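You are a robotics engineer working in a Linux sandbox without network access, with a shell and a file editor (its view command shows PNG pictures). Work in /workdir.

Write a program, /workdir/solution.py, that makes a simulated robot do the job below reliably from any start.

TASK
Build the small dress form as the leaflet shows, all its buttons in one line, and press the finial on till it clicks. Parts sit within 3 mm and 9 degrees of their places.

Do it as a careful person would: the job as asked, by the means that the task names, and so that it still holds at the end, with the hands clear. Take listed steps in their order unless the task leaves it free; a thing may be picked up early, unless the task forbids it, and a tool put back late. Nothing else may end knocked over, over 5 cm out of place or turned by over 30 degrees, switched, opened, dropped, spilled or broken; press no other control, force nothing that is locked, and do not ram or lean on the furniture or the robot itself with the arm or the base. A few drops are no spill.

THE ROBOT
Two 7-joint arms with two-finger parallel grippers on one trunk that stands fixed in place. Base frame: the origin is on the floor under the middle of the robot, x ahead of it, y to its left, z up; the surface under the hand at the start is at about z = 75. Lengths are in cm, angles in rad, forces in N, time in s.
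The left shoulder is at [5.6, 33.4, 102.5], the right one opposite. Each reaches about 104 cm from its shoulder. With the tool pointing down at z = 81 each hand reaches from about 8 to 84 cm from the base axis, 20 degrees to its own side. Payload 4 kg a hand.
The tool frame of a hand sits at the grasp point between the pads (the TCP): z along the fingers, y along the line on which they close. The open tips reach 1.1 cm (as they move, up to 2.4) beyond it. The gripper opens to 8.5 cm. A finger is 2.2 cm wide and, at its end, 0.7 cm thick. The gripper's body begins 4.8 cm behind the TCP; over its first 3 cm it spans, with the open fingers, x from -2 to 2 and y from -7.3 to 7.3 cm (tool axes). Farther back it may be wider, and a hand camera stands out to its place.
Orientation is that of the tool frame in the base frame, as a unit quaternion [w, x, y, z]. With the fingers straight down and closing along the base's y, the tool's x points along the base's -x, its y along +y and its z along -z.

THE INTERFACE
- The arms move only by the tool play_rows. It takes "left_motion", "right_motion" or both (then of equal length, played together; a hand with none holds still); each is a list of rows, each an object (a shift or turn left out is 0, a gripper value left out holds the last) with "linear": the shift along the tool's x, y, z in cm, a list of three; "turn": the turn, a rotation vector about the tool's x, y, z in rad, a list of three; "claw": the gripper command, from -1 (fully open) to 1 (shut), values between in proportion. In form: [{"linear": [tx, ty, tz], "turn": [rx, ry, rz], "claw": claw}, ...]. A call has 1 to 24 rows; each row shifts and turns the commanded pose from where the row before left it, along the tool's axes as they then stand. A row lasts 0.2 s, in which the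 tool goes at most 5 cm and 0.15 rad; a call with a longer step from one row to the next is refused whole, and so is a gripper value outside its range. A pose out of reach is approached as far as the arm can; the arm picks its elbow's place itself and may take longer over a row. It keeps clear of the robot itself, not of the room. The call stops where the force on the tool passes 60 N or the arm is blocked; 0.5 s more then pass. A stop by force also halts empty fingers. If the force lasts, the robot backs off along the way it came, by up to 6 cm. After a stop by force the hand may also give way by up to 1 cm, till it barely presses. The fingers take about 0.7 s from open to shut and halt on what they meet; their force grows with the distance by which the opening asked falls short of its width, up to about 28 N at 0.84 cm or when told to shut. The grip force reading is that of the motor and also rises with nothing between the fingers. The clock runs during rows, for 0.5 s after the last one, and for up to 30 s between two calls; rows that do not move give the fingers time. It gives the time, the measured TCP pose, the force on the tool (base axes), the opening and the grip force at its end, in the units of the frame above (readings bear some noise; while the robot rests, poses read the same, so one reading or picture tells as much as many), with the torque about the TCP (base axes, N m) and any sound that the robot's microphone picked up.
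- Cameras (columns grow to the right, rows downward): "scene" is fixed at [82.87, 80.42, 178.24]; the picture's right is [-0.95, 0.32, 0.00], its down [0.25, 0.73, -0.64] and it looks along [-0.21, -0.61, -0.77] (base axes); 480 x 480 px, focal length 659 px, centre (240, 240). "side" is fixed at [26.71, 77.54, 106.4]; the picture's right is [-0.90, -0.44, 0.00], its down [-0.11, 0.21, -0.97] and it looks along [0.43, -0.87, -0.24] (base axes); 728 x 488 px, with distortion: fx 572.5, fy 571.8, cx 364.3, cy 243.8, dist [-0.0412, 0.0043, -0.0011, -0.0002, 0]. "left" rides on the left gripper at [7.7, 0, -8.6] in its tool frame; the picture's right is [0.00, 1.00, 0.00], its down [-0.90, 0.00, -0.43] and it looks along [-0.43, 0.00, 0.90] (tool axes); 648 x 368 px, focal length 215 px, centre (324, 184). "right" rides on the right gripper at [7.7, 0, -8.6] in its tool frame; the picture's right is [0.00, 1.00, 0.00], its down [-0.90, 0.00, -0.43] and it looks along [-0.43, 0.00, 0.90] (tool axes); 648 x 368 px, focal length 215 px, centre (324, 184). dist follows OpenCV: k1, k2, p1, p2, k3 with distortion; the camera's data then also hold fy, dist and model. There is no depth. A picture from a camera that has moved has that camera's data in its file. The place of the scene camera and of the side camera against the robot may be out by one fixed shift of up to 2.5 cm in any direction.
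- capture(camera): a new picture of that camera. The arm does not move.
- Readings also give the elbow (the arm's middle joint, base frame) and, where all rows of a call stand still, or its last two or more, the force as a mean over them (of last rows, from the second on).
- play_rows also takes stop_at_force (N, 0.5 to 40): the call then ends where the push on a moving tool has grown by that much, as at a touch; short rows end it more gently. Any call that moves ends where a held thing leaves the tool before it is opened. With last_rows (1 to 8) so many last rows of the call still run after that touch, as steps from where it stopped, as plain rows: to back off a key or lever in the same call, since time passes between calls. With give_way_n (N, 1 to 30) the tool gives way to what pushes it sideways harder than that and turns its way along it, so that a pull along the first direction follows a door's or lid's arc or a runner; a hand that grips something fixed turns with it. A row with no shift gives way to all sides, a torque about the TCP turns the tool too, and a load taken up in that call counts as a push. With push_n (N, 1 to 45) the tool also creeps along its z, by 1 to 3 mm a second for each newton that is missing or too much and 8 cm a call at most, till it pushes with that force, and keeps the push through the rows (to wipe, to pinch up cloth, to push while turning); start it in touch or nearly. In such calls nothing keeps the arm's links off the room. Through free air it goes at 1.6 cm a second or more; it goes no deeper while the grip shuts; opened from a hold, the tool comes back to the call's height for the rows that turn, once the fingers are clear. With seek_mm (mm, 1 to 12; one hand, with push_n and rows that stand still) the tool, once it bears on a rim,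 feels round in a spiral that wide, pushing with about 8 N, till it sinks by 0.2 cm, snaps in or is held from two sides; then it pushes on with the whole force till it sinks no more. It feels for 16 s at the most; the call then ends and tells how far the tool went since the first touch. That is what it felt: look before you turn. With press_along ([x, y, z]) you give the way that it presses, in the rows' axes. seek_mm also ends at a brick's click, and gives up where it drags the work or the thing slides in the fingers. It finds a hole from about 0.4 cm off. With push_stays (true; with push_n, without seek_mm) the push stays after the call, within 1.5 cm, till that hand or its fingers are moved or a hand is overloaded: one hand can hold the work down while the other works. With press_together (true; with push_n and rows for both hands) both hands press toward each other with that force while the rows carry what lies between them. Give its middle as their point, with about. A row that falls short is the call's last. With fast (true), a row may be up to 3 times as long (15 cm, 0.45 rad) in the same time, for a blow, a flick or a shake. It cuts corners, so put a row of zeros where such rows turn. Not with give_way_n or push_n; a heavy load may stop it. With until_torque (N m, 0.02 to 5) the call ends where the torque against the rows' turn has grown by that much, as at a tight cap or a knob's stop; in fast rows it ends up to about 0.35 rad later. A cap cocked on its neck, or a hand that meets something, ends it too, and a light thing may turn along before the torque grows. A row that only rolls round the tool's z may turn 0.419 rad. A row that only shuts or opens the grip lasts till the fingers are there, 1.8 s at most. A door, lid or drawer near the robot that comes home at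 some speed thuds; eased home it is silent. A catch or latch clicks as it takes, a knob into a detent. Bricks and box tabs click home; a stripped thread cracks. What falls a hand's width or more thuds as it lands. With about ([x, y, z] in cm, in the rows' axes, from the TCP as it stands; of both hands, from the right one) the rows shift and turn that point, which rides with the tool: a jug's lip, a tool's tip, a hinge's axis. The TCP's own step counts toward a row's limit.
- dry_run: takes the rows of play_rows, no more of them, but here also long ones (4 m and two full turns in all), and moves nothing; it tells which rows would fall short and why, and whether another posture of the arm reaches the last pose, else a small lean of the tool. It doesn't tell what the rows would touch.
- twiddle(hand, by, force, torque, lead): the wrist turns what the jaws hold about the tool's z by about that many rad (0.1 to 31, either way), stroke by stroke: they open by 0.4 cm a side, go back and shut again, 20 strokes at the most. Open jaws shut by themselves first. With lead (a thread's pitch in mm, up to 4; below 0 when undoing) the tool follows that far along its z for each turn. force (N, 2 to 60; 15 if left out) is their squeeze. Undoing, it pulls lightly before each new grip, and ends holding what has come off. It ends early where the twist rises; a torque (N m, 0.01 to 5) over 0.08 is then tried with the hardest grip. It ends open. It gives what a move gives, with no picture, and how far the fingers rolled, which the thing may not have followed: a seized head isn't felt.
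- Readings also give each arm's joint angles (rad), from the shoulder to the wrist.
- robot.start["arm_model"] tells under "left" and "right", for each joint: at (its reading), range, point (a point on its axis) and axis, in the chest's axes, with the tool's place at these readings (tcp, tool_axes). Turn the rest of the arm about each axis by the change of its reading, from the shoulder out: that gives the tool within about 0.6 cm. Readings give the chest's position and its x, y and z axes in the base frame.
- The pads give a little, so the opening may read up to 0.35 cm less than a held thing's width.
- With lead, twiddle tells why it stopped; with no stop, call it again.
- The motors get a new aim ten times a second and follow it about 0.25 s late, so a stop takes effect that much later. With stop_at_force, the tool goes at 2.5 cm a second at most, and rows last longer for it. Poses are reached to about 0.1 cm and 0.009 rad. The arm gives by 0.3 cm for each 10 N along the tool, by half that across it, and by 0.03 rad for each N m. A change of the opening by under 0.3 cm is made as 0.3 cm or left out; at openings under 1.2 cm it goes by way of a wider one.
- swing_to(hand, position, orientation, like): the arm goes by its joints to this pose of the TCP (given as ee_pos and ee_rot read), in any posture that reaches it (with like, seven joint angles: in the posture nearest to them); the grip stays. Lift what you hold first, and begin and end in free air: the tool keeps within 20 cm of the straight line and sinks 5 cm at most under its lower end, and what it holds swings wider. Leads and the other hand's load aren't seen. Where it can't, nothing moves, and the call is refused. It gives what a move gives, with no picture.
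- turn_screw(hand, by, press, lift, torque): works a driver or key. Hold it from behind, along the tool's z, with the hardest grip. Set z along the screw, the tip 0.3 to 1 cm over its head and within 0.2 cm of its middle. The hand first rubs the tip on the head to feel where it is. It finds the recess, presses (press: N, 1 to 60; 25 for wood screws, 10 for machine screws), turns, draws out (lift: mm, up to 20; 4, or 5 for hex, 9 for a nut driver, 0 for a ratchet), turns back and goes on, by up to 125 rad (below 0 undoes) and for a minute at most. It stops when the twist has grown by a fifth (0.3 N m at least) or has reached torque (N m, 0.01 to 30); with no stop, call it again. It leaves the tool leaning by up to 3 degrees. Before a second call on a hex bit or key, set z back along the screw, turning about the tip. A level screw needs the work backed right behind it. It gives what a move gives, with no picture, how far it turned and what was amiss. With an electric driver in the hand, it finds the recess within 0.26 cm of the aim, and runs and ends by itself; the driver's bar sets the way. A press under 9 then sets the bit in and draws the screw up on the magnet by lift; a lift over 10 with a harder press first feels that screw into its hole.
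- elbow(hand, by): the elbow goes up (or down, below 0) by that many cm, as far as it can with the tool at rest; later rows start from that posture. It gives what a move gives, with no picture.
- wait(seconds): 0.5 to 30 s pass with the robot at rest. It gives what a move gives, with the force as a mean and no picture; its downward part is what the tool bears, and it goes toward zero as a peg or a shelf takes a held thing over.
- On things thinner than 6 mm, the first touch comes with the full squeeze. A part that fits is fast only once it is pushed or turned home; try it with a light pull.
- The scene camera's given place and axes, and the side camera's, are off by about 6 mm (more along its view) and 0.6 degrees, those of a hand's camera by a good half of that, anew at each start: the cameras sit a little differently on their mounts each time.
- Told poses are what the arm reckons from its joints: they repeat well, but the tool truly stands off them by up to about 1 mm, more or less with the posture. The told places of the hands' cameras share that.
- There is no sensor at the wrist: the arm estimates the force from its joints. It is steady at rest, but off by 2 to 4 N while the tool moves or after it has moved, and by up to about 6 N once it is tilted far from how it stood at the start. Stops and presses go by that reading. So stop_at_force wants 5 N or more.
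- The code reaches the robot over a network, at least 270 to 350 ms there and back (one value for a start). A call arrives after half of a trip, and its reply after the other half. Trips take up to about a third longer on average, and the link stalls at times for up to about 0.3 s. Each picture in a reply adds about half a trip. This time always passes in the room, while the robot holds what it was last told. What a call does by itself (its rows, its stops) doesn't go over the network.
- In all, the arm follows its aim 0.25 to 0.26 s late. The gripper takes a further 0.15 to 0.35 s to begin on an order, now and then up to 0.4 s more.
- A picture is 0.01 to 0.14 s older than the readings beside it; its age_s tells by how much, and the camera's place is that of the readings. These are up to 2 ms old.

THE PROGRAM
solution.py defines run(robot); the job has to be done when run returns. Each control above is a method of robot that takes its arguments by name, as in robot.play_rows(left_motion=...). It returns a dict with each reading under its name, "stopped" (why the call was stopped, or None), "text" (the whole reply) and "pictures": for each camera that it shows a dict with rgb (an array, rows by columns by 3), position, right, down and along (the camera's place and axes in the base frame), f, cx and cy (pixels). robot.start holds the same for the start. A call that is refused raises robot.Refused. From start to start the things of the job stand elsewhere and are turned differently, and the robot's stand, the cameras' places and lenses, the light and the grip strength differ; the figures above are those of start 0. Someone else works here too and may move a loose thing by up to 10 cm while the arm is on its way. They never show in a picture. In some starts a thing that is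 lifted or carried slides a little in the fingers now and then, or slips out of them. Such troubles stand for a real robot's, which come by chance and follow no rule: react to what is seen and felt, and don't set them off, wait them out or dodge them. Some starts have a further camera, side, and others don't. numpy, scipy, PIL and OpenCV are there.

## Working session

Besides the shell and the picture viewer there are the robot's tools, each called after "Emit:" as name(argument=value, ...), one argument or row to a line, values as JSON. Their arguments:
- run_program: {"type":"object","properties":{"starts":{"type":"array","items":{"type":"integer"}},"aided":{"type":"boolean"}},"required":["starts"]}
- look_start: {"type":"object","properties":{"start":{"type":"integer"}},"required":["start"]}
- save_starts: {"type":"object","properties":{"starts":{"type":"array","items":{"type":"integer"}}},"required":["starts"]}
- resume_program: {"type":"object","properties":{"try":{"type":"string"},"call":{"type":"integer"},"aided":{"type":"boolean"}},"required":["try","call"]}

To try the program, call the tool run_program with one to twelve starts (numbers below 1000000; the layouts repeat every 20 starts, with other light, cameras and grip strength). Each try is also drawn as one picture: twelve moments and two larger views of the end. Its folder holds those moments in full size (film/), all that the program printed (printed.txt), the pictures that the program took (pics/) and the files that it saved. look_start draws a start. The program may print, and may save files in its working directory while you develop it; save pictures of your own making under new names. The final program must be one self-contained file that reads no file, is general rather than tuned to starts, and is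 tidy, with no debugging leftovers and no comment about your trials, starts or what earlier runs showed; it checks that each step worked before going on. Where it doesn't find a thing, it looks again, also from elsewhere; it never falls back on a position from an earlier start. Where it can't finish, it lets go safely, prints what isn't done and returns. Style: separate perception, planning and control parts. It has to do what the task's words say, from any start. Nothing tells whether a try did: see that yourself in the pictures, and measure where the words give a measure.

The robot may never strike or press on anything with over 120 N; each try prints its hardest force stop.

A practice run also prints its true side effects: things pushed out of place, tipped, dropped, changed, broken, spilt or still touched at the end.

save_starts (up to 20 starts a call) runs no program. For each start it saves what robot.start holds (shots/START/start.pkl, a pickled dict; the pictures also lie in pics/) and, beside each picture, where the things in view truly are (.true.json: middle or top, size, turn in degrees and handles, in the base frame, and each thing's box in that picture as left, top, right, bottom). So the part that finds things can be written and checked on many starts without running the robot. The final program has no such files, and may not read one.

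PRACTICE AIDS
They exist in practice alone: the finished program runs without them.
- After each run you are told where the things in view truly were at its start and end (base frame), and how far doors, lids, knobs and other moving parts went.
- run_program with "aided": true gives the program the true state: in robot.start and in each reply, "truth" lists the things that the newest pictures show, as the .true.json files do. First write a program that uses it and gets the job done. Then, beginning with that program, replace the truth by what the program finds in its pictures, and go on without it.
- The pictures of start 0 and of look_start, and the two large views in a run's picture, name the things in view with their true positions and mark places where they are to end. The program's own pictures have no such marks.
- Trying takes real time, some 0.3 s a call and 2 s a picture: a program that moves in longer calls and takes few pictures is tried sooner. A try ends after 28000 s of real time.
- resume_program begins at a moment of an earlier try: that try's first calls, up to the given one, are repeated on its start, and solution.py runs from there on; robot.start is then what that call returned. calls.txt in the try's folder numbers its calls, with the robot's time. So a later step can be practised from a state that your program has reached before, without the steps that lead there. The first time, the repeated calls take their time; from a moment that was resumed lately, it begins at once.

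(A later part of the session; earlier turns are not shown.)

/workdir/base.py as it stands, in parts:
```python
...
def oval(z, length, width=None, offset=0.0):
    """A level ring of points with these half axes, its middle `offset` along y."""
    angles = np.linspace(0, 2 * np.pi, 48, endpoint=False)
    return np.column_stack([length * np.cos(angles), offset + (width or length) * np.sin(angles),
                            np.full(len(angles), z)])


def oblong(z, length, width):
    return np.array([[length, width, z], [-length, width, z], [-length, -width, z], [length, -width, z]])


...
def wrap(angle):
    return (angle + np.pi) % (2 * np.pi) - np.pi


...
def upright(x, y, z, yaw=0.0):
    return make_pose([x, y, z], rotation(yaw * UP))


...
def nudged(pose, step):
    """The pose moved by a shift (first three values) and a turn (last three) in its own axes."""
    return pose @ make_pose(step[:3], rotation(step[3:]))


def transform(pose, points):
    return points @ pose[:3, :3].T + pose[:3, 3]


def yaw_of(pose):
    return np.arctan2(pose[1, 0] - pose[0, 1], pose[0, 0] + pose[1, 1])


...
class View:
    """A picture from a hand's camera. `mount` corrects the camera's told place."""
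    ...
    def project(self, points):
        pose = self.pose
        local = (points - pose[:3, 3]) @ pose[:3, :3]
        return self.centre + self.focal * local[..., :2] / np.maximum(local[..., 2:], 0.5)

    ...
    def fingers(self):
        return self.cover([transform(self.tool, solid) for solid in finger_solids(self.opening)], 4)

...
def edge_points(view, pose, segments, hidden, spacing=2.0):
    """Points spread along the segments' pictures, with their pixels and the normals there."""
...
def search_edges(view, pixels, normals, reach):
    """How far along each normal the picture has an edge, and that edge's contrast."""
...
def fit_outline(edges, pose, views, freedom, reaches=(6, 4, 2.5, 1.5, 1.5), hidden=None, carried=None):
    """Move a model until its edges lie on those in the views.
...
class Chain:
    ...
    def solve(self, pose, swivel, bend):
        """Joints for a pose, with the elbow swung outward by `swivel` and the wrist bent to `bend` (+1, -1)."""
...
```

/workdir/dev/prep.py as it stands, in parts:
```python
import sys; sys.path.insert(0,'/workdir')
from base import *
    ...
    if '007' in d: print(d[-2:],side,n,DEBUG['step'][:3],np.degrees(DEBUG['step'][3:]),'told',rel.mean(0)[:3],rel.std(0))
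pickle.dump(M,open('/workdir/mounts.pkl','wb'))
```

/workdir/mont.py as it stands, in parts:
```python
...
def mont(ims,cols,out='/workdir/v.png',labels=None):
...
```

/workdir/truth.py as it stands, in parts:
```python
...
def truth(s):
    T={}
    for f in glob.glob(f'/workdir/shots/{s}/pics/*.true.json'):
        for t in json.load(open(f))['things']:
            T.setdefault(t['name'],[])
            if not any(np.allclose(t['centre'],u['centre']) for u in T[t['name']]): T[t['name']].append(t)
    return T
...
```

```bash
cd /workdir; cat > dev/shapefit.py <<'E'
import sys; sys.path.insert(0,'/workdir')
from base import *; from mont import *
import glob,os
np.set_printoptions(precision=3,suppress=True,linewidth=200)
M=pickle.load(open('/workdir/mounts.pkl','rb'))
def sl(p): return [oval(0,p[0],p[1],p[2]),oval(p[8],p[3],p[4],p[5])],oval(p[8],p[3],p[4],p[5]),oblong(p[8],p[6],p[7])
def cream(p): return [oval(0,p[0],p[1],p[2]),oval(p[9],p[3],p[4],p[5]),oval(p[8],p[10],p[11])],None,oblong(p[8],p[6],p[7])
def flat(p): return None,oval(p[2],p[0]),oval(p[2],p[1])
def neck(p): return [oval(0,p[3]),oval(p[2],p[0])],oval(p[2],p[0]),oval(p[2],p[1])
def col(p): return [oval(0,p[3]),oval(1.2,p[4]),oval(1.6,p[5]),oval(2.0,p[6]),oval(p[2],p[0])],oval(p[2],p[0]),oval(p[2],p[1])
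def fin(p): return [oval(0,p[0]),oval(p[1],p[2]),oval(2.3,p[3]),oval(p[4],p[5])],None,None
S={'blue slice':(sl,[4.3,2.75,0,4.35,2.8,0,.58,.36,1.6]),'yellow slice':(sl,[4.35,2.8,0,3.95,2.55,0,.58,.36,1.6]),
'green slice':(sl,[3.95,2.55,0,3.25,2.2,0,.58,.36,1.6]),'pink slice':(sl,[3.25,2.2,0,2.9,2.0,0,.58,.36,1.6]),
'purple slice':(sl,[2.9,2.0,0,3.45,2.45,-.1,.58,.36,1.6]),'orange slice':(sl,[3.45,2.45,-.1,3.95,2.8,-.4,.58,.36,1.6]),
'teal slice':(sl,[3.95,2.8,-.4,4.15,2.35,-.2,.58,.36,1.6]),'red slice':(sl,[4.15,2.35,-.2,4.45,1.9,0,.58,.36,1.6]),
'cream shoulder slice':(cream,[4.45,1.9,0,4.2,1.7,0,.58,.36,2.1,0.8,1.3,1.2]),'hip disc':(flat,[2.7,.65,.9]),'neck ring':(flat,[1.5,.65,.9]),
'neck piece':(neck,[1.15,.65,1.4,1.3]),'turned column':(col,[1.35,.65,3.2,1.5,1.6,1.7,1.6]),'top finial':(fin,[1.1,1.6,1.2,.85,2.7,.35])}
def segs(fn,p,view,pose):
    hull,top,hole=fn(p); pts=[];S=[];n=0
    if hull is not None:
        P=np.vstack(hull); h=cv2.convexHull(view.project(transform(pose,P)).astype(np.float32),returnPoints=False).ravel()
        s=np.stack([h,np.roll(h,-1)],1)
        if top is not None: s=s[~(s>=len(P)-48).all(1)]
        S.append(s); pts.append(P); n+=len(P)
    for r in (top,hole):
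        if r is not None: i=n+np.arange(len(r)); S.append(np.stack([i,np.roll(i,-1)],1)); pts.append(r); n+=len(r)
    return np.vstack(pts),np.vstack(S)
def allpts(fn,p):
    hull,top,hole=fn(p); return np.vstack((hull or [])+[r for r in (top,hole) if r is not None])
def data(name):
    out=[]
    for f in sorted(glob.glob(f'/workdir/runs/007_*/{name.replace(" ","_")}_*_0.pkl')):
        d=os.path.dirname(f); side=f.split('_')[-2]; V=[]
        for k in range(6):
            D=pickle.load(open(f[:-5]+f'{k}.pkl','rb')); V.append(View(*D[:3],M[d,side]))
        t=[t for t in D[3] if t['name']==name]
        if not t: continue
        t=t[0]; T0=pickle.load(open(d+'/truth.pkl','rb'))[name]
        if np.abs(np.subtract(T0['centre'],t['centre'])).max()>0.3: continue
        out.append((V,upright(*t['centre'][:2],75,np.radians(t['yaw'])),t))
    return out[:5]
if __name__=='__main__':
  ims=[]
  for name,(fn,p0) in S.items():
    p=np.array(p0,float); D=data(name); poses=[d[1] for d in D]; slice_='slice' in name
    def E(view,pose): P,s=segs(fn,p,view,pose); return P[s]
    for it in range(5):
        A=[];b=[]; off=[]
        for i,(V,_,t) in enumerate(D):
            poses[i]=fit_outline(E,poses[i],V,np.array([1,1,1e-6,0,0,.1*slice_]),reaches=(8,5,3,2) if it==0 else (2.5,1.5)).pose
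            off.append(np.r_[poses[i][:3,:3].T@(np.array(t['centre'])-poses[i][:3,3]),np.degrees(wrap(yaw_of(poses[i])-np.radians(t['yaw'])))])
            for v in V:
                fr=np.array([.1,.1,.03,0,0,.005*slice_])
                po=fit_outline(E,poses[i],[v],fr,reaches=(2.5,1.5)).pose
                P,s=segs(fn,p,v,po)
                aug=np.hstack([P]+[(allpts(fn,p+1e-3*e)-P)/1e-3 for e in np.eye(len(p))])
                ends=v.project(transform(po,P[s])); L=np.linalg.norm(ends[:,1]-ends[:,0],axis=1)
                pts,pix,nor=edge_points(v,po,P[s],v.fingers())
                seg=P[s]; dvec=seg[:,1]-seg[:,0]; u=np.clip(np.einsum('nsk,sk->ns',pts[:,None]-seg[None,:,0],dvec)/np.sum(dvec**2,1),0,1)
                j=np.argmin(np.linalg.norm(seg[None,:,0]+u[...,None]*dvec-pts[:,None],axis=2),1); u=u[np.arange(len(j)),j][:,None]
                a=aug[s[j,0]]*(1-u)+aug[s[j,1]]*u
                o,c=search_edges(v,pix,nor,[4,3,2,1.5,1.5][it])
                Js=np.column_stack([np.sum((v.project(transform(po,pts+1e-3*a[:,3+3*k:6+3*k]))-pix)*nor,1)/1e-3 for k in range(len(p))])
                Jp=np.column_stack([np.sum((v.project(transform(nudged(po,1e-3*e),pts))-pix)*nor,1)/1e-3 for e in np.eye(6)])
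                w=np.clip((c-3)/15,0,1)/(1+(o/[2,1.5,1,.6,.5][it])**2)**2
                H=Jp.T*w@Jp+np.diag(1/np.maximum(fr,1e-6)**2); X=Js.T*w@Jp
                A.append(Js.T*w@Js-X@np.linalg.solve(H,X.T)); b.append(Js.T*w@o-X@np.linalg.solve(H,Jp.T*w@o))
        K=np.eye(len(p))*30; hi={sl:8,cream:8,flat:2,neck:2,col:2,fin:4}[fn]; K[hi,hi]=1e4*3
        p=p+np.linalg.solve(sum(A)+K,sum(b)+K@(np.array(p0)-p))
    print(name,len(D),p,'| bbox centre',np.mean(off,0),np.std(off,0))
    for k in (0,1,3):
        v=D[0][0][k]; po=poses[0]; u=v.project(po[:3,3]+[0,0,1]); r=int(max(D[0][2]['size'])*8.5+10); sc=240/(2*r)
        im=cv2.resize(cv2.getRectSubPix(v.rgb,(2*r,2*r),(float(u[0]),float(u[1]))),(240,240),interpolation=cv2.INTER_CUBIC)[:,:,::-1].copy()
        for q in edge_points(v,po,E(v,po),v.fingers(),3)[1]:
            q=(q-u)*sc+119.5; cv2.circle(im,(int(q[0]*8),int(q[1]*8)),4,(0,255,0),-1,cv2.LINE_AA,3)
        ims.append(im)
  mont(ims[1::3]+ims[0::3][:2]+ims[2::3][8:],8)
E
time python3 dev/shapefit.py
```

```text
blue slice 5 [ 4.282  2.78   0.004  4.391  2.844 -0.002  0.62   0.369  1.597] | bbox centre [-0.003 -0.047  0.8   -0.178] [0.034 0.079 0.    0.64 ]
yellow slice 3 [ 4.427  2.869 -0.002  3.996  2.606 -0.008  0.613  0.359  1.594] | bbox centre [-0.053  0.03   0.8   -0.142] [0.046 0.046 0.    0.411]
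green slice 5 [ 4.039  2.622  0.003  3.278  2.231 -0.003  0.625  0.373  1.588] | bbox centre [ 0.034  0.015  0.8   -0.09 ] [0.028 0.079 0.    0.295]
pink slice 2 [ 3.289  2.236 -0.005  2.969  2.077  0.004  0.612  0.365  1.594] | bbox centre [-0.009  0.057  0.8    0.037] [0.05  0.083 0.    0.146]
purple slice 5 [ 2.882  1.86  -0.272  3.49   2.491 -0.3    0.621  0.372  1.6  ] | bbox centre [ 0.024 -0.284  0.8    0.366] [0.073 0.106 0.    0.448]
orange slice 2 [ 3.392  2.415 -0.259  3.964  2.83  -0.598  0.607  0.359  1.599] | bbox centre [ 0.053 -0.48   0.8    0.664] [0.041 0.124 0.    0.508]
teal slice 2 [ 3.994  2.856 -0.609  4.203  2.382 -0.179  0.622  0.368  1.596] | bbox centre [-0.065 -0.586  0.8   -0.872] [0.083 0.128 0.    0.767]
red slice 5 [ 4.199  2.407 -0.21   4.504  1.874  0.012  0.62   0.366  1.592] | bbox centre [-0.042 -0.21   0.8   -0.13 ] [0.05  0.064 0.    0.685]
cream shoulder slice 4 [ 4.525  1.911 -0.     4.523  1.829 -0.     0.614  0.364  2.097  0.92   1.61   1.312] | bbox centre [ 0.011  0.084  1.    -0.129] [0.037 0.056 0.    0.138]
hip disc 1 [2.757 0.695 0.9  ] | bbox centre [-0.025 -0.013  0.4   -0.   ] [0. 0. 0. 0.]
neck ring 2 [1.531 0.702 0.9  ] | bbox centre [ 0.004 -0.027  0.4    0.   ] [0.054 0.011 0.    0.   ]
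neck piece 2 [1.173 0.703 1.4   1.314] | bbox centre [0.072 0.032 0.7   0.   ] [0.018 0.058 0.    0.   ]
turned column 3 [1.415 0.715 3.199 1.52  1.6   1.73  1.6  ] | bbox centre [0.017 0.069 1.6   0.   ] [0.068 0.065 0.    0.   ]
top finial 3 [1.139 1.746 1.217 0.843 2.7   0.282] | bbox centre [-0.069 -0.052  1.3    0.   ] [0.068 0.065 0.    0.   ]
real	0m12.700s
user	0m12.361s
sys	0m0.247s
```

View /workdir/v.png

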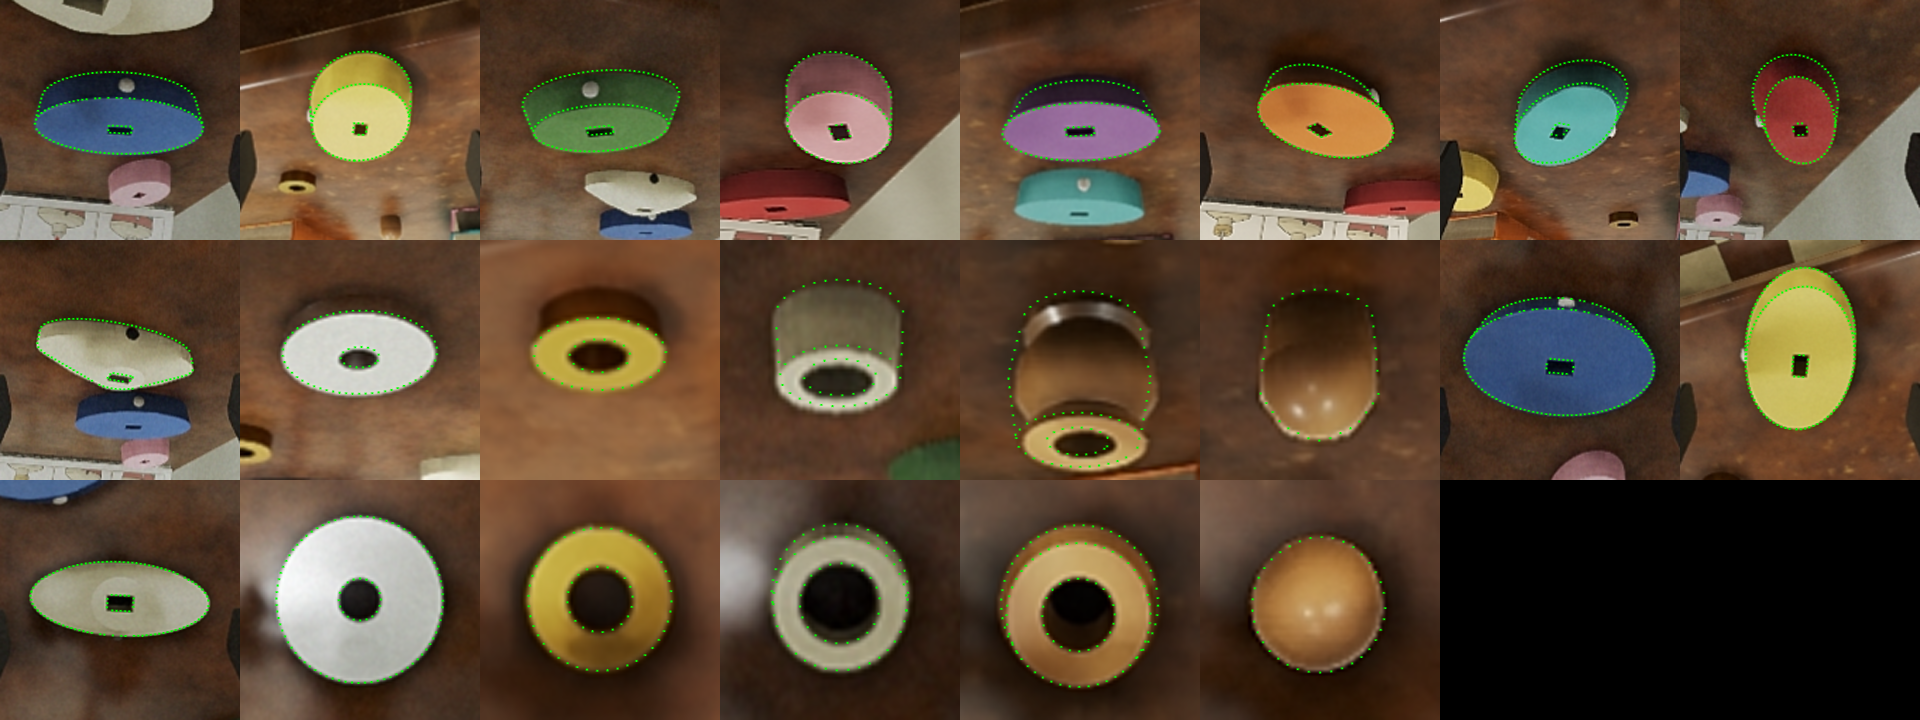

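```bash
cd /workdir && ls && cat mk.sh && wc -l src/*.py dev/*.py
```

```text
base.py
dev
m_scene0.png
m_scene1.png
m_side.png
mk.sh
mont.py
mounts.pkl
pics
runs
shots
solution.py
src
start0
t.py
truth.py
v.png
v2.png
v3.png
cd /workdir; cat src/*.py dev/proto_arm.py > base.py
   10 src/00_head.py
   32 src/10_shapes.py
   87 src/20_geometry.py
   96 src/30_camera.py
   84 src/32_fit.py
   80 src/40_chain.py
    4 dev/geo.py
   34 dev/kin.py
   35 dev/lib0.py
   60 dev/lib1.py
   12 dev/prep.py
   44 dev/proto_arm.py
   77 dev/shapefit.py
  655 total
```

```bash
cd /workdir && cat src/00_head.py src/10_shapes.py src/20_geometry.py src/30_camera.py
```

```text
import itertools
from dataclasses import dataclass, field

import cv2
import numpy as np
from scipy import ndimage
from scipy.optimize import least_squares
from scipy.spatial.transform import Rotation

TABLE = 75.0


# ======================================================================================
# What the parts and the hand look like.
# ======================================================================================

def oval(z, length, width=None, offset=0.0):
    """A level ring of points with these half axes, its middle `offset` along y."""
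    angles = np.linspace(0, 2 * np.pi, 48, endpoint=False)
    return np.column_stack([length * np.cos(angles), offset + (width or length) * np.sin(angles),
                            np.full(len(angles), z)])


def oblong(z, length, width):
    return np.array([[length, width, z], [-length, width, z], [-length, -width, z], [length, -width, z]])


def fingertip(opening):
    """How far the fingertips reach beyond the tool's point at this opening."""
    return np.sqrt(5.715 ** 2 - (opening / 2 - 0.49) ** 2) - 3.22


def finger_solids(opening):
    """The fingers and the palm as convex clouds of corner points, in the tool's frame."""
    half, tip = opening / 2, fingertip(opening)
    knuckle = max(6.4, half + 3.1)
    pad = [(half, tip), (half + 0.75, tip), (half + 1.5, tip - 3.8), (half, tip - 3.8)]
    links = [(half, tip - 3.8), (half + 1.6, tip - 3.3), (half + 3.1, tip - 4.6), (knuckle, -6.0),
             (knuckle, -9.0), (0.5, -9.0), (0.5, -7.0)]
    palm = [(0.0, -4.8), (3.0, -4.8), (3.8, -8.0), (0.0, -8.0)]
    return [np.array([(x, side * y, z) for y, z in profile for x in (-depth, depth)])
            for profile, depth in ((pad, 1.1), (links, 2.0), (palm, 2.0)) for side in (-1, 1)]


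# ======================================================================================
# Geometry. A pose is a 4 x 4 matrix; lengths are in cm and angles in rad.
# ======================================================================================

UP = np.array([0.0, 0.0, 1.0])
FINGERS_DOWN = np.diag([-1.0, 1.0, -1.0])


def wrap(angle):
    return (angle + np.pi) % (2 * np.pi) - np.pi


def unit(vectors):
    return vectors / np.maximum(np.linalg.norm(vectors, axis=-1, keepdims=True), 1e-12)


def heading(yaw):
    return np.array([np.cos(yaw), np.sin(yaw), 0.0])


def rotation(vector):
    return cv2.Rodrigues(np.asarray(vector, float))[0]


def rotation_vector(matrix):
    return Rotation.from_matrix(matrix).as_rotvec()


def make_pose(position, axes=np.eye(3)):
    pose = np.eye(4)
    pose[:3, :3], pose[:3, 3] = axes, position
    return pose


def upright(x, y, z, yaw=0.0):
    return make_pose([x, y, z], rotation(yaw * UP))


def hand_axes(yaw, lean=0.0):
    """Tool axes with the wrist leaning toward `yaw` and the camera on the upper side."""
    return rotation(yaw * UP) @ rotation([0.0, lean, 0.0]) @ FINGERS_DOWN


def shifted(pose, shift):
    return make_pose(pose[:3, 3] + shift, pose[:3, :3])


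def at_height(pose, z):
    return shifted(pose, (z - pose[2, 3]) * UP)


def nudged(pose, step):
    """The pose moved by a shift (first three values) and a turn (last three) in its own axes."""
    return pose @ make_pose(step[:3], rotation(step[3:]))


def transform(pose, points):
    return points @ pose[:3, :3].T + pose[:3, 3]


def yaw_of(pose):
    return np.arctan2(pose[1, 0] - pose[0, 1], pose[0, 0] + pose[1, 1])


def tilt_of(pose):
    return np.arccos(np.clip(pose[2, 2], -1.0, 1.0))


def gap_between(a, b):
    """Distance and angle between two poses."""
    return (np.linalg.norm(a[:3, 3] - b[:3, 3]),
            np.linalg.norm(rotation_vector(a[:3, :3].T @ b[:3, :3])))


def interpolate(start, waypoints, step, turn):
    """Poses along straight lines through the waypoints, at most `step` and `turn` apart."""
    poses = []
    for goal in waypoints:
        shift = goal[:3, 3] - start[:3, 3]
        spin = rotation_vector(start[:3, :3].T @ goal[:3, :3])
        count = int(np.ceil(max(np.linalg.norm(shift) / step, np.linalg.norm(spin) / turn, 1)))
        poses += [make_pose(start[:3, 3] + share * shift, start[:3, :3] @ rotation(share * spin))
                  for share in np.arange(1, count + 1) / count]
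        start = goal
    return poses


# ======================================================================================
# Perception: cameras, finding the parts, and fitting their outlines.
# ======================================================================================

class View:
    """A picture from a hand's camera. `mount` corrects the camera's told place."""

    def __init__(self, picture, tool, opening, mount=np.eye(4)):
        self.rgb = np.ascontiguousarray(picture["rgb"])
        self.smooth = cv2.GaussianBlur(self.rgb.astype(np.float32), (0, 0), 0.6)
        axes = np.column_stack([picture["right"], picture["down"], picture["along"]])
        self.told = make_pose(picture["position"], Rotation.from_matrix(axes).as_matrix())
        self.focal = picture["f"]
        self.centre = np.array([picture["cx"], picture["cy"]]) - 0.5
        self.tool, self.opening, self.mount = tool, opening, mount

    @property
    def pose(self):
        return self.told @ self.mount

    def project(self, points):
        pose = self.pose
        local = (points - pose[:3, 3]) @ pose[:3, :3]
        return self.centre + self.focal * local[..., :2] / np.maximum(local[..., 2:], 0.5)

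    def rays(self, pixels):
        flat = (np.asarray(pixels, float) - self.centre) / self.focal
        return unit(np.concatenate([flat, np.ones_like(flat[..., :1])], -1) @ self.pose[:3, :3].T)

    def cover(self, solids, margin=2):
        """A mask of the pixels that these convex clouds of points cover."""
        mask = np.zeros(self.rgb.shape[:2], np.uint8)
        for solid in solids:
            hull = cv2.convexHull(np.round(self.project(solid)).astype(np.int32))
            cv2.fillConvexPoly(mask, hull, 1)
        return cv2.dilate(mask, np.ones((2 * margin + 1,) * 2, np.uint8)) > 0

    def fingers(self):
        return self.cover([transform(self.tool, solid) for solid in finger_solids(self.opening)], 4)

    def sample(self, image, pixels):
        """The image's values at pixels that are given as a two-dimensional array of places."""
        return cv2.remap(image, pixels.astype(np.float32), None, cv2.INTER_LINEAR,
                         borderMode=cv2.BORDER_REPLICATE)

    def shows(self, pixels, hidden):
        """Which of the pixels lie in the picture and outside the mask `hidden`."""
        column, row = np.moveaxis(np.round(pixels).astype(int), -1, 0)
        rows, columns = hidden.shape
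        inside = (column > 1) & (column < columns - 2) & (row > 1) & (row < rows - 2)
        return inside & ~hidden[np.clip(row, 0, rows - 1), np.clip(column, 0, columns - 1)]

    def on_level(self, pixels, z):
        """Where the pixels' rays meet the level plane at height z."""
        rays, eye = self.rays(pixels), self.pose[:3, 3]
        return eye + rays * (z - eye[2]) / np.minimum(rays[..., 2:], -1e-3)


def calibrate(views):
    """Find the camera's true place on its mount from features that the views have in common."""
    sift = cv2.SIFT_create(2500, contrastThreshold=0.015)
    features = []
    for view in views:
        grey = cv2.resize(cv2.cvtColor(view.rgb, cv2.COLOR_RGB2GRAY), None, fx=2, fy=2,
                          interpolation=cv2.INTER_CUBIC)
        points, descriptors = sift.detectAndCompute(grey, None)
        features.append(((np.array([point.pt for point in points]) - 0.75) / 2, descriptors))
    pairs = []
    for i, j in itertools.combinations(range(len(views)), 2):
        nearest = cv2.BFMatcher().knnMatch(features[i][1], features[j][1], k=2)
        good = np.array([(a.queryIdx, a.trainIdx) for a, b in nearest if a.distance < 0.75 * b.distance], int)
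        if len(good):
            pairs.append((views[i], features[i][0][good[:, 0]], views[j], features[j][0][good[:, 1]]))

    def misses(step):
        """How far, in pixels, the two rays of each match pass by each other."""
        for view in views:
            view.mount = nudged(np.eye(4), step)
        result = []
        for first, here, second, there in pairs:
            a, b = first.rays(here), second.rays(there)
            base = unit(second.pose[:3, 3] - first.pose[:3, 3])
            lever = np.hypot(*(np.linalg.norm(np.cross(base, ray), axis=1) for ray in (a, b)))
            result.append(first.focal * (np.cross(a, b) @ base) / lever)
        return np.concatenate(result)

    step, spread = np.zeros(6), np.array([0.35, 0.35, 0.35, 0.006, 0.006, 0.006])
    for gate, scale in ((10.0, 2.0), (3.0, 0.6), (1.2, 0.3)):
        close = np.abs(misses(step)) < gate
        step = least_squares(lambda s: np.r_[misses(s)[close], 0.3 * s / spread], step, loss="cauchy",
                             f_scale=scale, x_scale=spread).x
    DEBUG.update(step=step,close=close,res=misses(step))
    return nudged(np.eye(4), step), int(np.sum(np.abs(misses(step)) < 1.0))
DEBUG={}
```

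```bash
cd /workdir && cat src/32_fit.py src/40_chain.py dev/proto_arm.py
```

```text
def silhouette(view, pose, rings):
    """The segments, as pairs of points, that bound the picture of a convex stack of rings."""
    points = np.vstack(rings)
    hull = cv2.convexHull(view.project(transform(pose, points)).astype(np.float32), returnPoints=False).ravel()
    return np.stack([points[hull], points[np.roll(hull, -1)]], 1)


def loop(ring):
    return np.stack([ring, np.roll(ring, -1, 0)], 1)


def edge_points(view, pose, segments, hidden, spacing=2.0):
    """Points spread along the segments' pictures, with their pixels and the normals there."""
    ends = view.project(transform(pose, segments))
    run = ends[:, 1] - ends[:, 0]
    lengths = np.maximum(np.linalg.norm(run, axis=1), 1e-6)
    total = np.cumsum(lengths)
    marks = np.arange(spacing / 2, total[-1], max(spacing, total[-1] / 400))
    index = np.searchsorted(total, marks)
    share = 1 - (total[index] - marks) / lengths[index]
    points = segments[index, 0] + share[:, None] * (segments[index, 1] - segments[index, 0])
    pixels = view.project(transform(pose, points))
    normals = (run / lengths[:, None])[index] @ [[0, -1], [1, 0]]
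    off_corner = (lengths[index] < 8) | (np.minimum(share, 1 - share) * lengths[index] > 1.5)
    keep = view.shows(pixels, hidden) & off_corner
    return points[keep], pixels[keep], normals[keep]


def search_edges(view, pixels, normals, reach):
    """How far along each normal the picture has an edge, and that edge's contrast."""
    offsets = np.arange(-reach - 1.0, reach + 1.01, 0.5)
    lines = pixels[:, None] + offsets[:, None] * normals[:, None]
    along = (normals @ [[0, 1], [-1, 0]])[:, None]
    profile = sum(view.sample(view.smooth, lines + side * along) for side in (-1, 0, 1)) / 3
    slope = np.linalg.norm(profile[:, 2:] - profile[:, :-2], axis=2)
    before, middle, after = slope[:, :-2], slope[:, 1:-1], slope[:, 2:]
    peaks = np.where((middle >= before) & (middle >= after), middle, 0.0)
    best = np.argmax(np.sqrt(peaks) * np.exp(-0.5 * (offsets[2:-2] / reach) ** 2), axis=1)
    before, middle, after, peaks = (array[np.arange(len(best)), best] for array in (before, middle, after, peaks))
    fraction = (after - before) / np.maximum(2 * (2 * middle - before - after), 1e-6)
    return offsets[2:-2][best] + 0.5 * np.clip(fraction, -0.5, 0.5), peaks


@dataclass
class Fit:
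    pose: np.ndarray
    match: float
    count: int


def fit_outline(edges, pose, views, freedom, reaches=(6, 4, 2.5, 1.5, 1.5), hidden=None, carried=None):
    """Move a model until its edges lie on those in the views.

    `edges(view, pose)` gives the model's visible segments and `freedom` how far it is likely to be
    from `pose` along and about its own axes. `carried` tells how it has moved from view to view.
    """
    hidden = hidden or [view.fingers() for view in views]
    carried = carried or [np.eye(4)] * len(views)
    stiffness = 1 / np.maximum(freedom, 1e-6) ** 2
    moved, match, count = np.zeros(6), 0.0, 0
    for reach in reaches:
        rows = []
        for view, mask, motion in zip(views, hidden, carried):
            seen = motion @ pose
            points, pixels, normals = edge_points(view, seen, edges(view, seen), mask)
            if len(points):
                slopes = [np.sum((view.project(transform(nudged(seen, 1e-3 * step), points)) - pixels) * normals, 1)
                          for step in np.eye(6)]
                rows.append(np.column_stack([1e3 * np.transpose(slopes), *search_edges(view, pixels, normals, reach)]))
        if not rows:
            return Fit(pose, 0.0, 0)
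        rows = np.vstack(rows)
        slopes, offsets, contrast = rows[:, :6], rows[:, 6], rows[:, 7]
        step = np.zeros(6)
        for scale in np.geomspace(reach / 1.5, reach / 5, 5):
            misses = offsets - slopes @ step
            weights = np.clip((contrast - 3) / 15, 0, 1) / (1 + (misses / scale) ** 2) ** 2
            weighted = slopes.T * weights
            step = np.linalg.solve(weighted @ slopes + np.diag(stiffness), weighted @ offsets - stiffness * moved)
        pose, moved = nudged(pose, step), moved + step
        match, count = np.mean((np.abs(offsets - slopes @ step) < 0.7) & (contrast > 4)), len(rows)
    return Fit(pose, match, count)


# ======================================================================================
# Planning: the arm's joints, the room that the hand needs, and the choice of grips.
# ======================================================================================

class Chain:
    """The joints of one arm, from the model that the robot gives at the start."""

    MARGIN = np.array([0.15, 0.15, 0.15, 0.1, 0.15, 0.1, 0.12])

    def __init__(self, start, side):
        model = start["arm_model"][side]
        chest = make_pose(start["chest position"], np.array(start["chest axes"]).T)
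        self.sign = 1 if side == "left" else -1
        self.low, self.high = np.array(model["range"]).T + [self.MARGIN, -self.MARGIN]
        self.points = transform(chest, np.array(model["point"] + [model["tcp"]]))
        self.axes = unit(np.array(model["axis"]) @ chest[:3, :3].T)
        self.tool = Rotation.from_matrix(chest[:3, :3] @ np.array(model["tool_axes"]).T).as_matrix()
        self.points, self.axes, stretched = self.forward(-np.array(model["at"]))
        self.tool = stretched[:3, :3]
        self.shoulder = np.array([*self.points[0, :2], self.points[1, 2]])
        self.upper, self.fore, self.hand = np.diff(self.points[[1, 3, 5, 7], 2])

    def forward(self, joints):
        """The joints' places (and the tool's), the joints' axes and the tool's pose."""
        turned, points, axes = np.eye(3), [self.points[0]], []
        for axis, angle, link in zip(self.axes, joints, np.diff(self.points, axis=0)):
            axes.append(turned @ axis)
            turned = turned @ rotation(axis * angle)
            points.append(points[-1] + turned @ link)
        return np.array(points), np.array(axes), make_pose(points[-1], turned @ self.tool)

    def follow(self, joints, pose):
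        """The least joint motion that brings the tool to a nearby pose, as the arm does it."""
        weights = np.array([0.01, 0.01, 0.01, 1.0, 1.0, 1.0])
        for _ in range(8):
            points, axes, now = self.forward(joints)
            spin = cv2.Rodrigues(pose[:3, :3] @ now[:3, :3].T)[0].ravel()
            error = np.r_[pose[:3, 3] - now[:3, 3], spin] * weights
            if np.linalg.norm(error) < 1e-3:
                return joints if np.all((joints > self.low) & (joints < self.high)) else None
            jacobian = np.vstack([np.cross(axes, points[-1] - points[:-1]).T, axes.T]) * weights[:, None]
            joints = joints + jacobian.T @ np.linalg.solve(jacobian @ jacobian.T + 1e-5 * np.eye(6), error)
        return None

    def solve(self, pose, swivel, bend):
        """Joints for a pose, with the elbow swung outward by `swivel` and the wrist bent to `bend` (+1, -1)."""
        reach = pose[:3, 3] - self.hand * pose[:3, 2] - self.shoulder
        distance = np.linalg.norm(reach)
        cosine = (self.upper ** 2 + distance ** 2 - self.fore ** 2) / (2 * self.upper * distance)
        if cosine >= 1:
            return None
        along = reach / distance
        left = unit(np.cross(UP, along))
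        aside = np.cos(swivel) * np.cross(along, left) + self.sign * np.sin(swivel) * left
        upper = cosine * along + np.sqrt(1 - cosine ** 2) * aside
        fore = unit(reach - self.upper * upper)
        hinge = unit(np.cross(upper, fore))
        shoulder = np.column_stack([np.cross(hinge, upper), hinge, upper])
        elbow = np.arccos(upper @ fore)
        wrist = (shoulder @ rotation([0.0, elbow, 0.0])).T @ pose[:3, :3] @ self.tool.T
        first, last = (self._euler(matrix) for matrix in (shoulder, wrist))
        if bend < 0:
            last = last * [1, -1, 1] + [np.pi, 0.0, np.pi]
        senses = self.axes[:, 1] + self.axes[:, 2]
        return self.follow(wrap(np.r_[first, elbow, last] * np.sign(senses)), pose)

    @staticmethod
    def _euler(matrix):
        """The turns about z, y and z that make up a rotation."""
        return np.array([np.arctan2(matrix[1, 2], matrix[0, 2]), np.arccos(np.clip(matrix[2, 2], -1, 1)),
                         np.arctan2(matrix[2, 1], -matrix[2, 0])])

    def swivel(self, joints):
        points = self.forward(joints)[0]
        along = unit(points[5] - points[1])
        left = unit(np.cross(UP, along))
        upper = points[3] - points[1]
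        return np.arctan2(self.sign * upper @ left, upper @ np.cross(along, left))


import pickle, time
def tip(gap): return 1.1+5.715*np.sqrt(1-((gap/2-0.49)/5.715)**2)-4.32
def claw(gap): return float(np.clip(1-2*gap/8.53,-1,1))
class Arm:
    def __init__(s,robot,side,st):
        s.r=robot; s.side=side; s.st=st; s.chain=Chain(robot.start,side); s.sg=s.chain.sign; s.n=0
    def get(s,k): return s.st['last'][s.side+'_'+k]
    @property
    def joints(s): return np.array(s.get('joint angles'))
    @property
    def pose(s): return make_pose(s.get('ee_pos'),Rotation.from_quat(s.get('ee_rot'),scalar_first=True).as_matrix())
    def play(s,rows,**kw):
        for i in range(0,len(rows),24):
            r=s.r.play_rows(**{s.side+'_motion':rows[i:i+24]},**kw); s.st['last']=r
            extra={k:v for k,v in r.items() if not k.startswith(('left','right','chest','stopped')) and k not in('t','text','pictures','truth')}
            if extra: log('   extra',extra)
            if r['stopped']: log('   stopped',r['stopped'][:70]); break
        return r
    def go(s,*ws,c=None,step=4.,turn=0.14,ease=True,**kw):
        ps=[s.pose]+interpolate(s.pose,ws,step,turn); rows=[]
        if ease: ps=ps[:-1]+[interpolate(ps[-2],[ps[-1]],step/5,turn/5)[k] for k in []]+[blend(ps[-2],ps[-1],0.6),blend(ps[-2],ps[-1],0.9),ps[-1],ps[-1]]
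        for a,b in zip(ps,ps[1:]):
            d=np.linalg.inv(a)@b; rows.append({'linear':d[:3,3].tolist(),'turn':rotation_vector(d[:3,:3]).tolist()})
            if c is not None: rows[-1]['claw']=c
        r=s.play(rows,**kw); e=gap_between(s.pose,ws[-1])
        if (e[0]>0.25 or e[1]>0.02) and not r['stopped']: log('   short',s.side,np.round(e,2),s.get('joint angles'))
        return r
    def swing(s,pose,swivel=0.6,bend=1):
        q=s.chain.solve(pose,swivel,bend)
        if q is None: raise RuntimeError('no ik %s'%pose.round(2))
        s.st['last']=s.r.swing_to(hand=s.side,position=pose[:3,3].tolist(),orientation=Rotation.from_matrix(pose[:3,:3]).as_quat(scalar_first=True).tolist(),like=q.tolist())
        if np.abs(s.joints-q).max()>0.05: log('   swing off',(s.joints-q).round(2))
    def grip(s,c): return s.play([{'claw':c}])
    def look(s,name=None):
        r=s.r.capture(camera=s.side); pic=r['pictures'][s.side]
        if 'truth' in r: s.st['T'].update({t['name']:t for t in r['truth']})
        if name: pickle.dump((pic,s.pose,s.get('finger_gap'),r.get('truth')),open(name+'.pkl','wb'))
        return pic
def log(*a):
    with open('log.txt','a') as f: print(*a,file=f)

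def blend(a,b,u): return make_pose(a[:3,3]+(b[:3,3]-a[:3,3])*u,a[:3,:3]@rotation(u*rotation_vector(a[:3,:3].T@b[:3,:3])))
```

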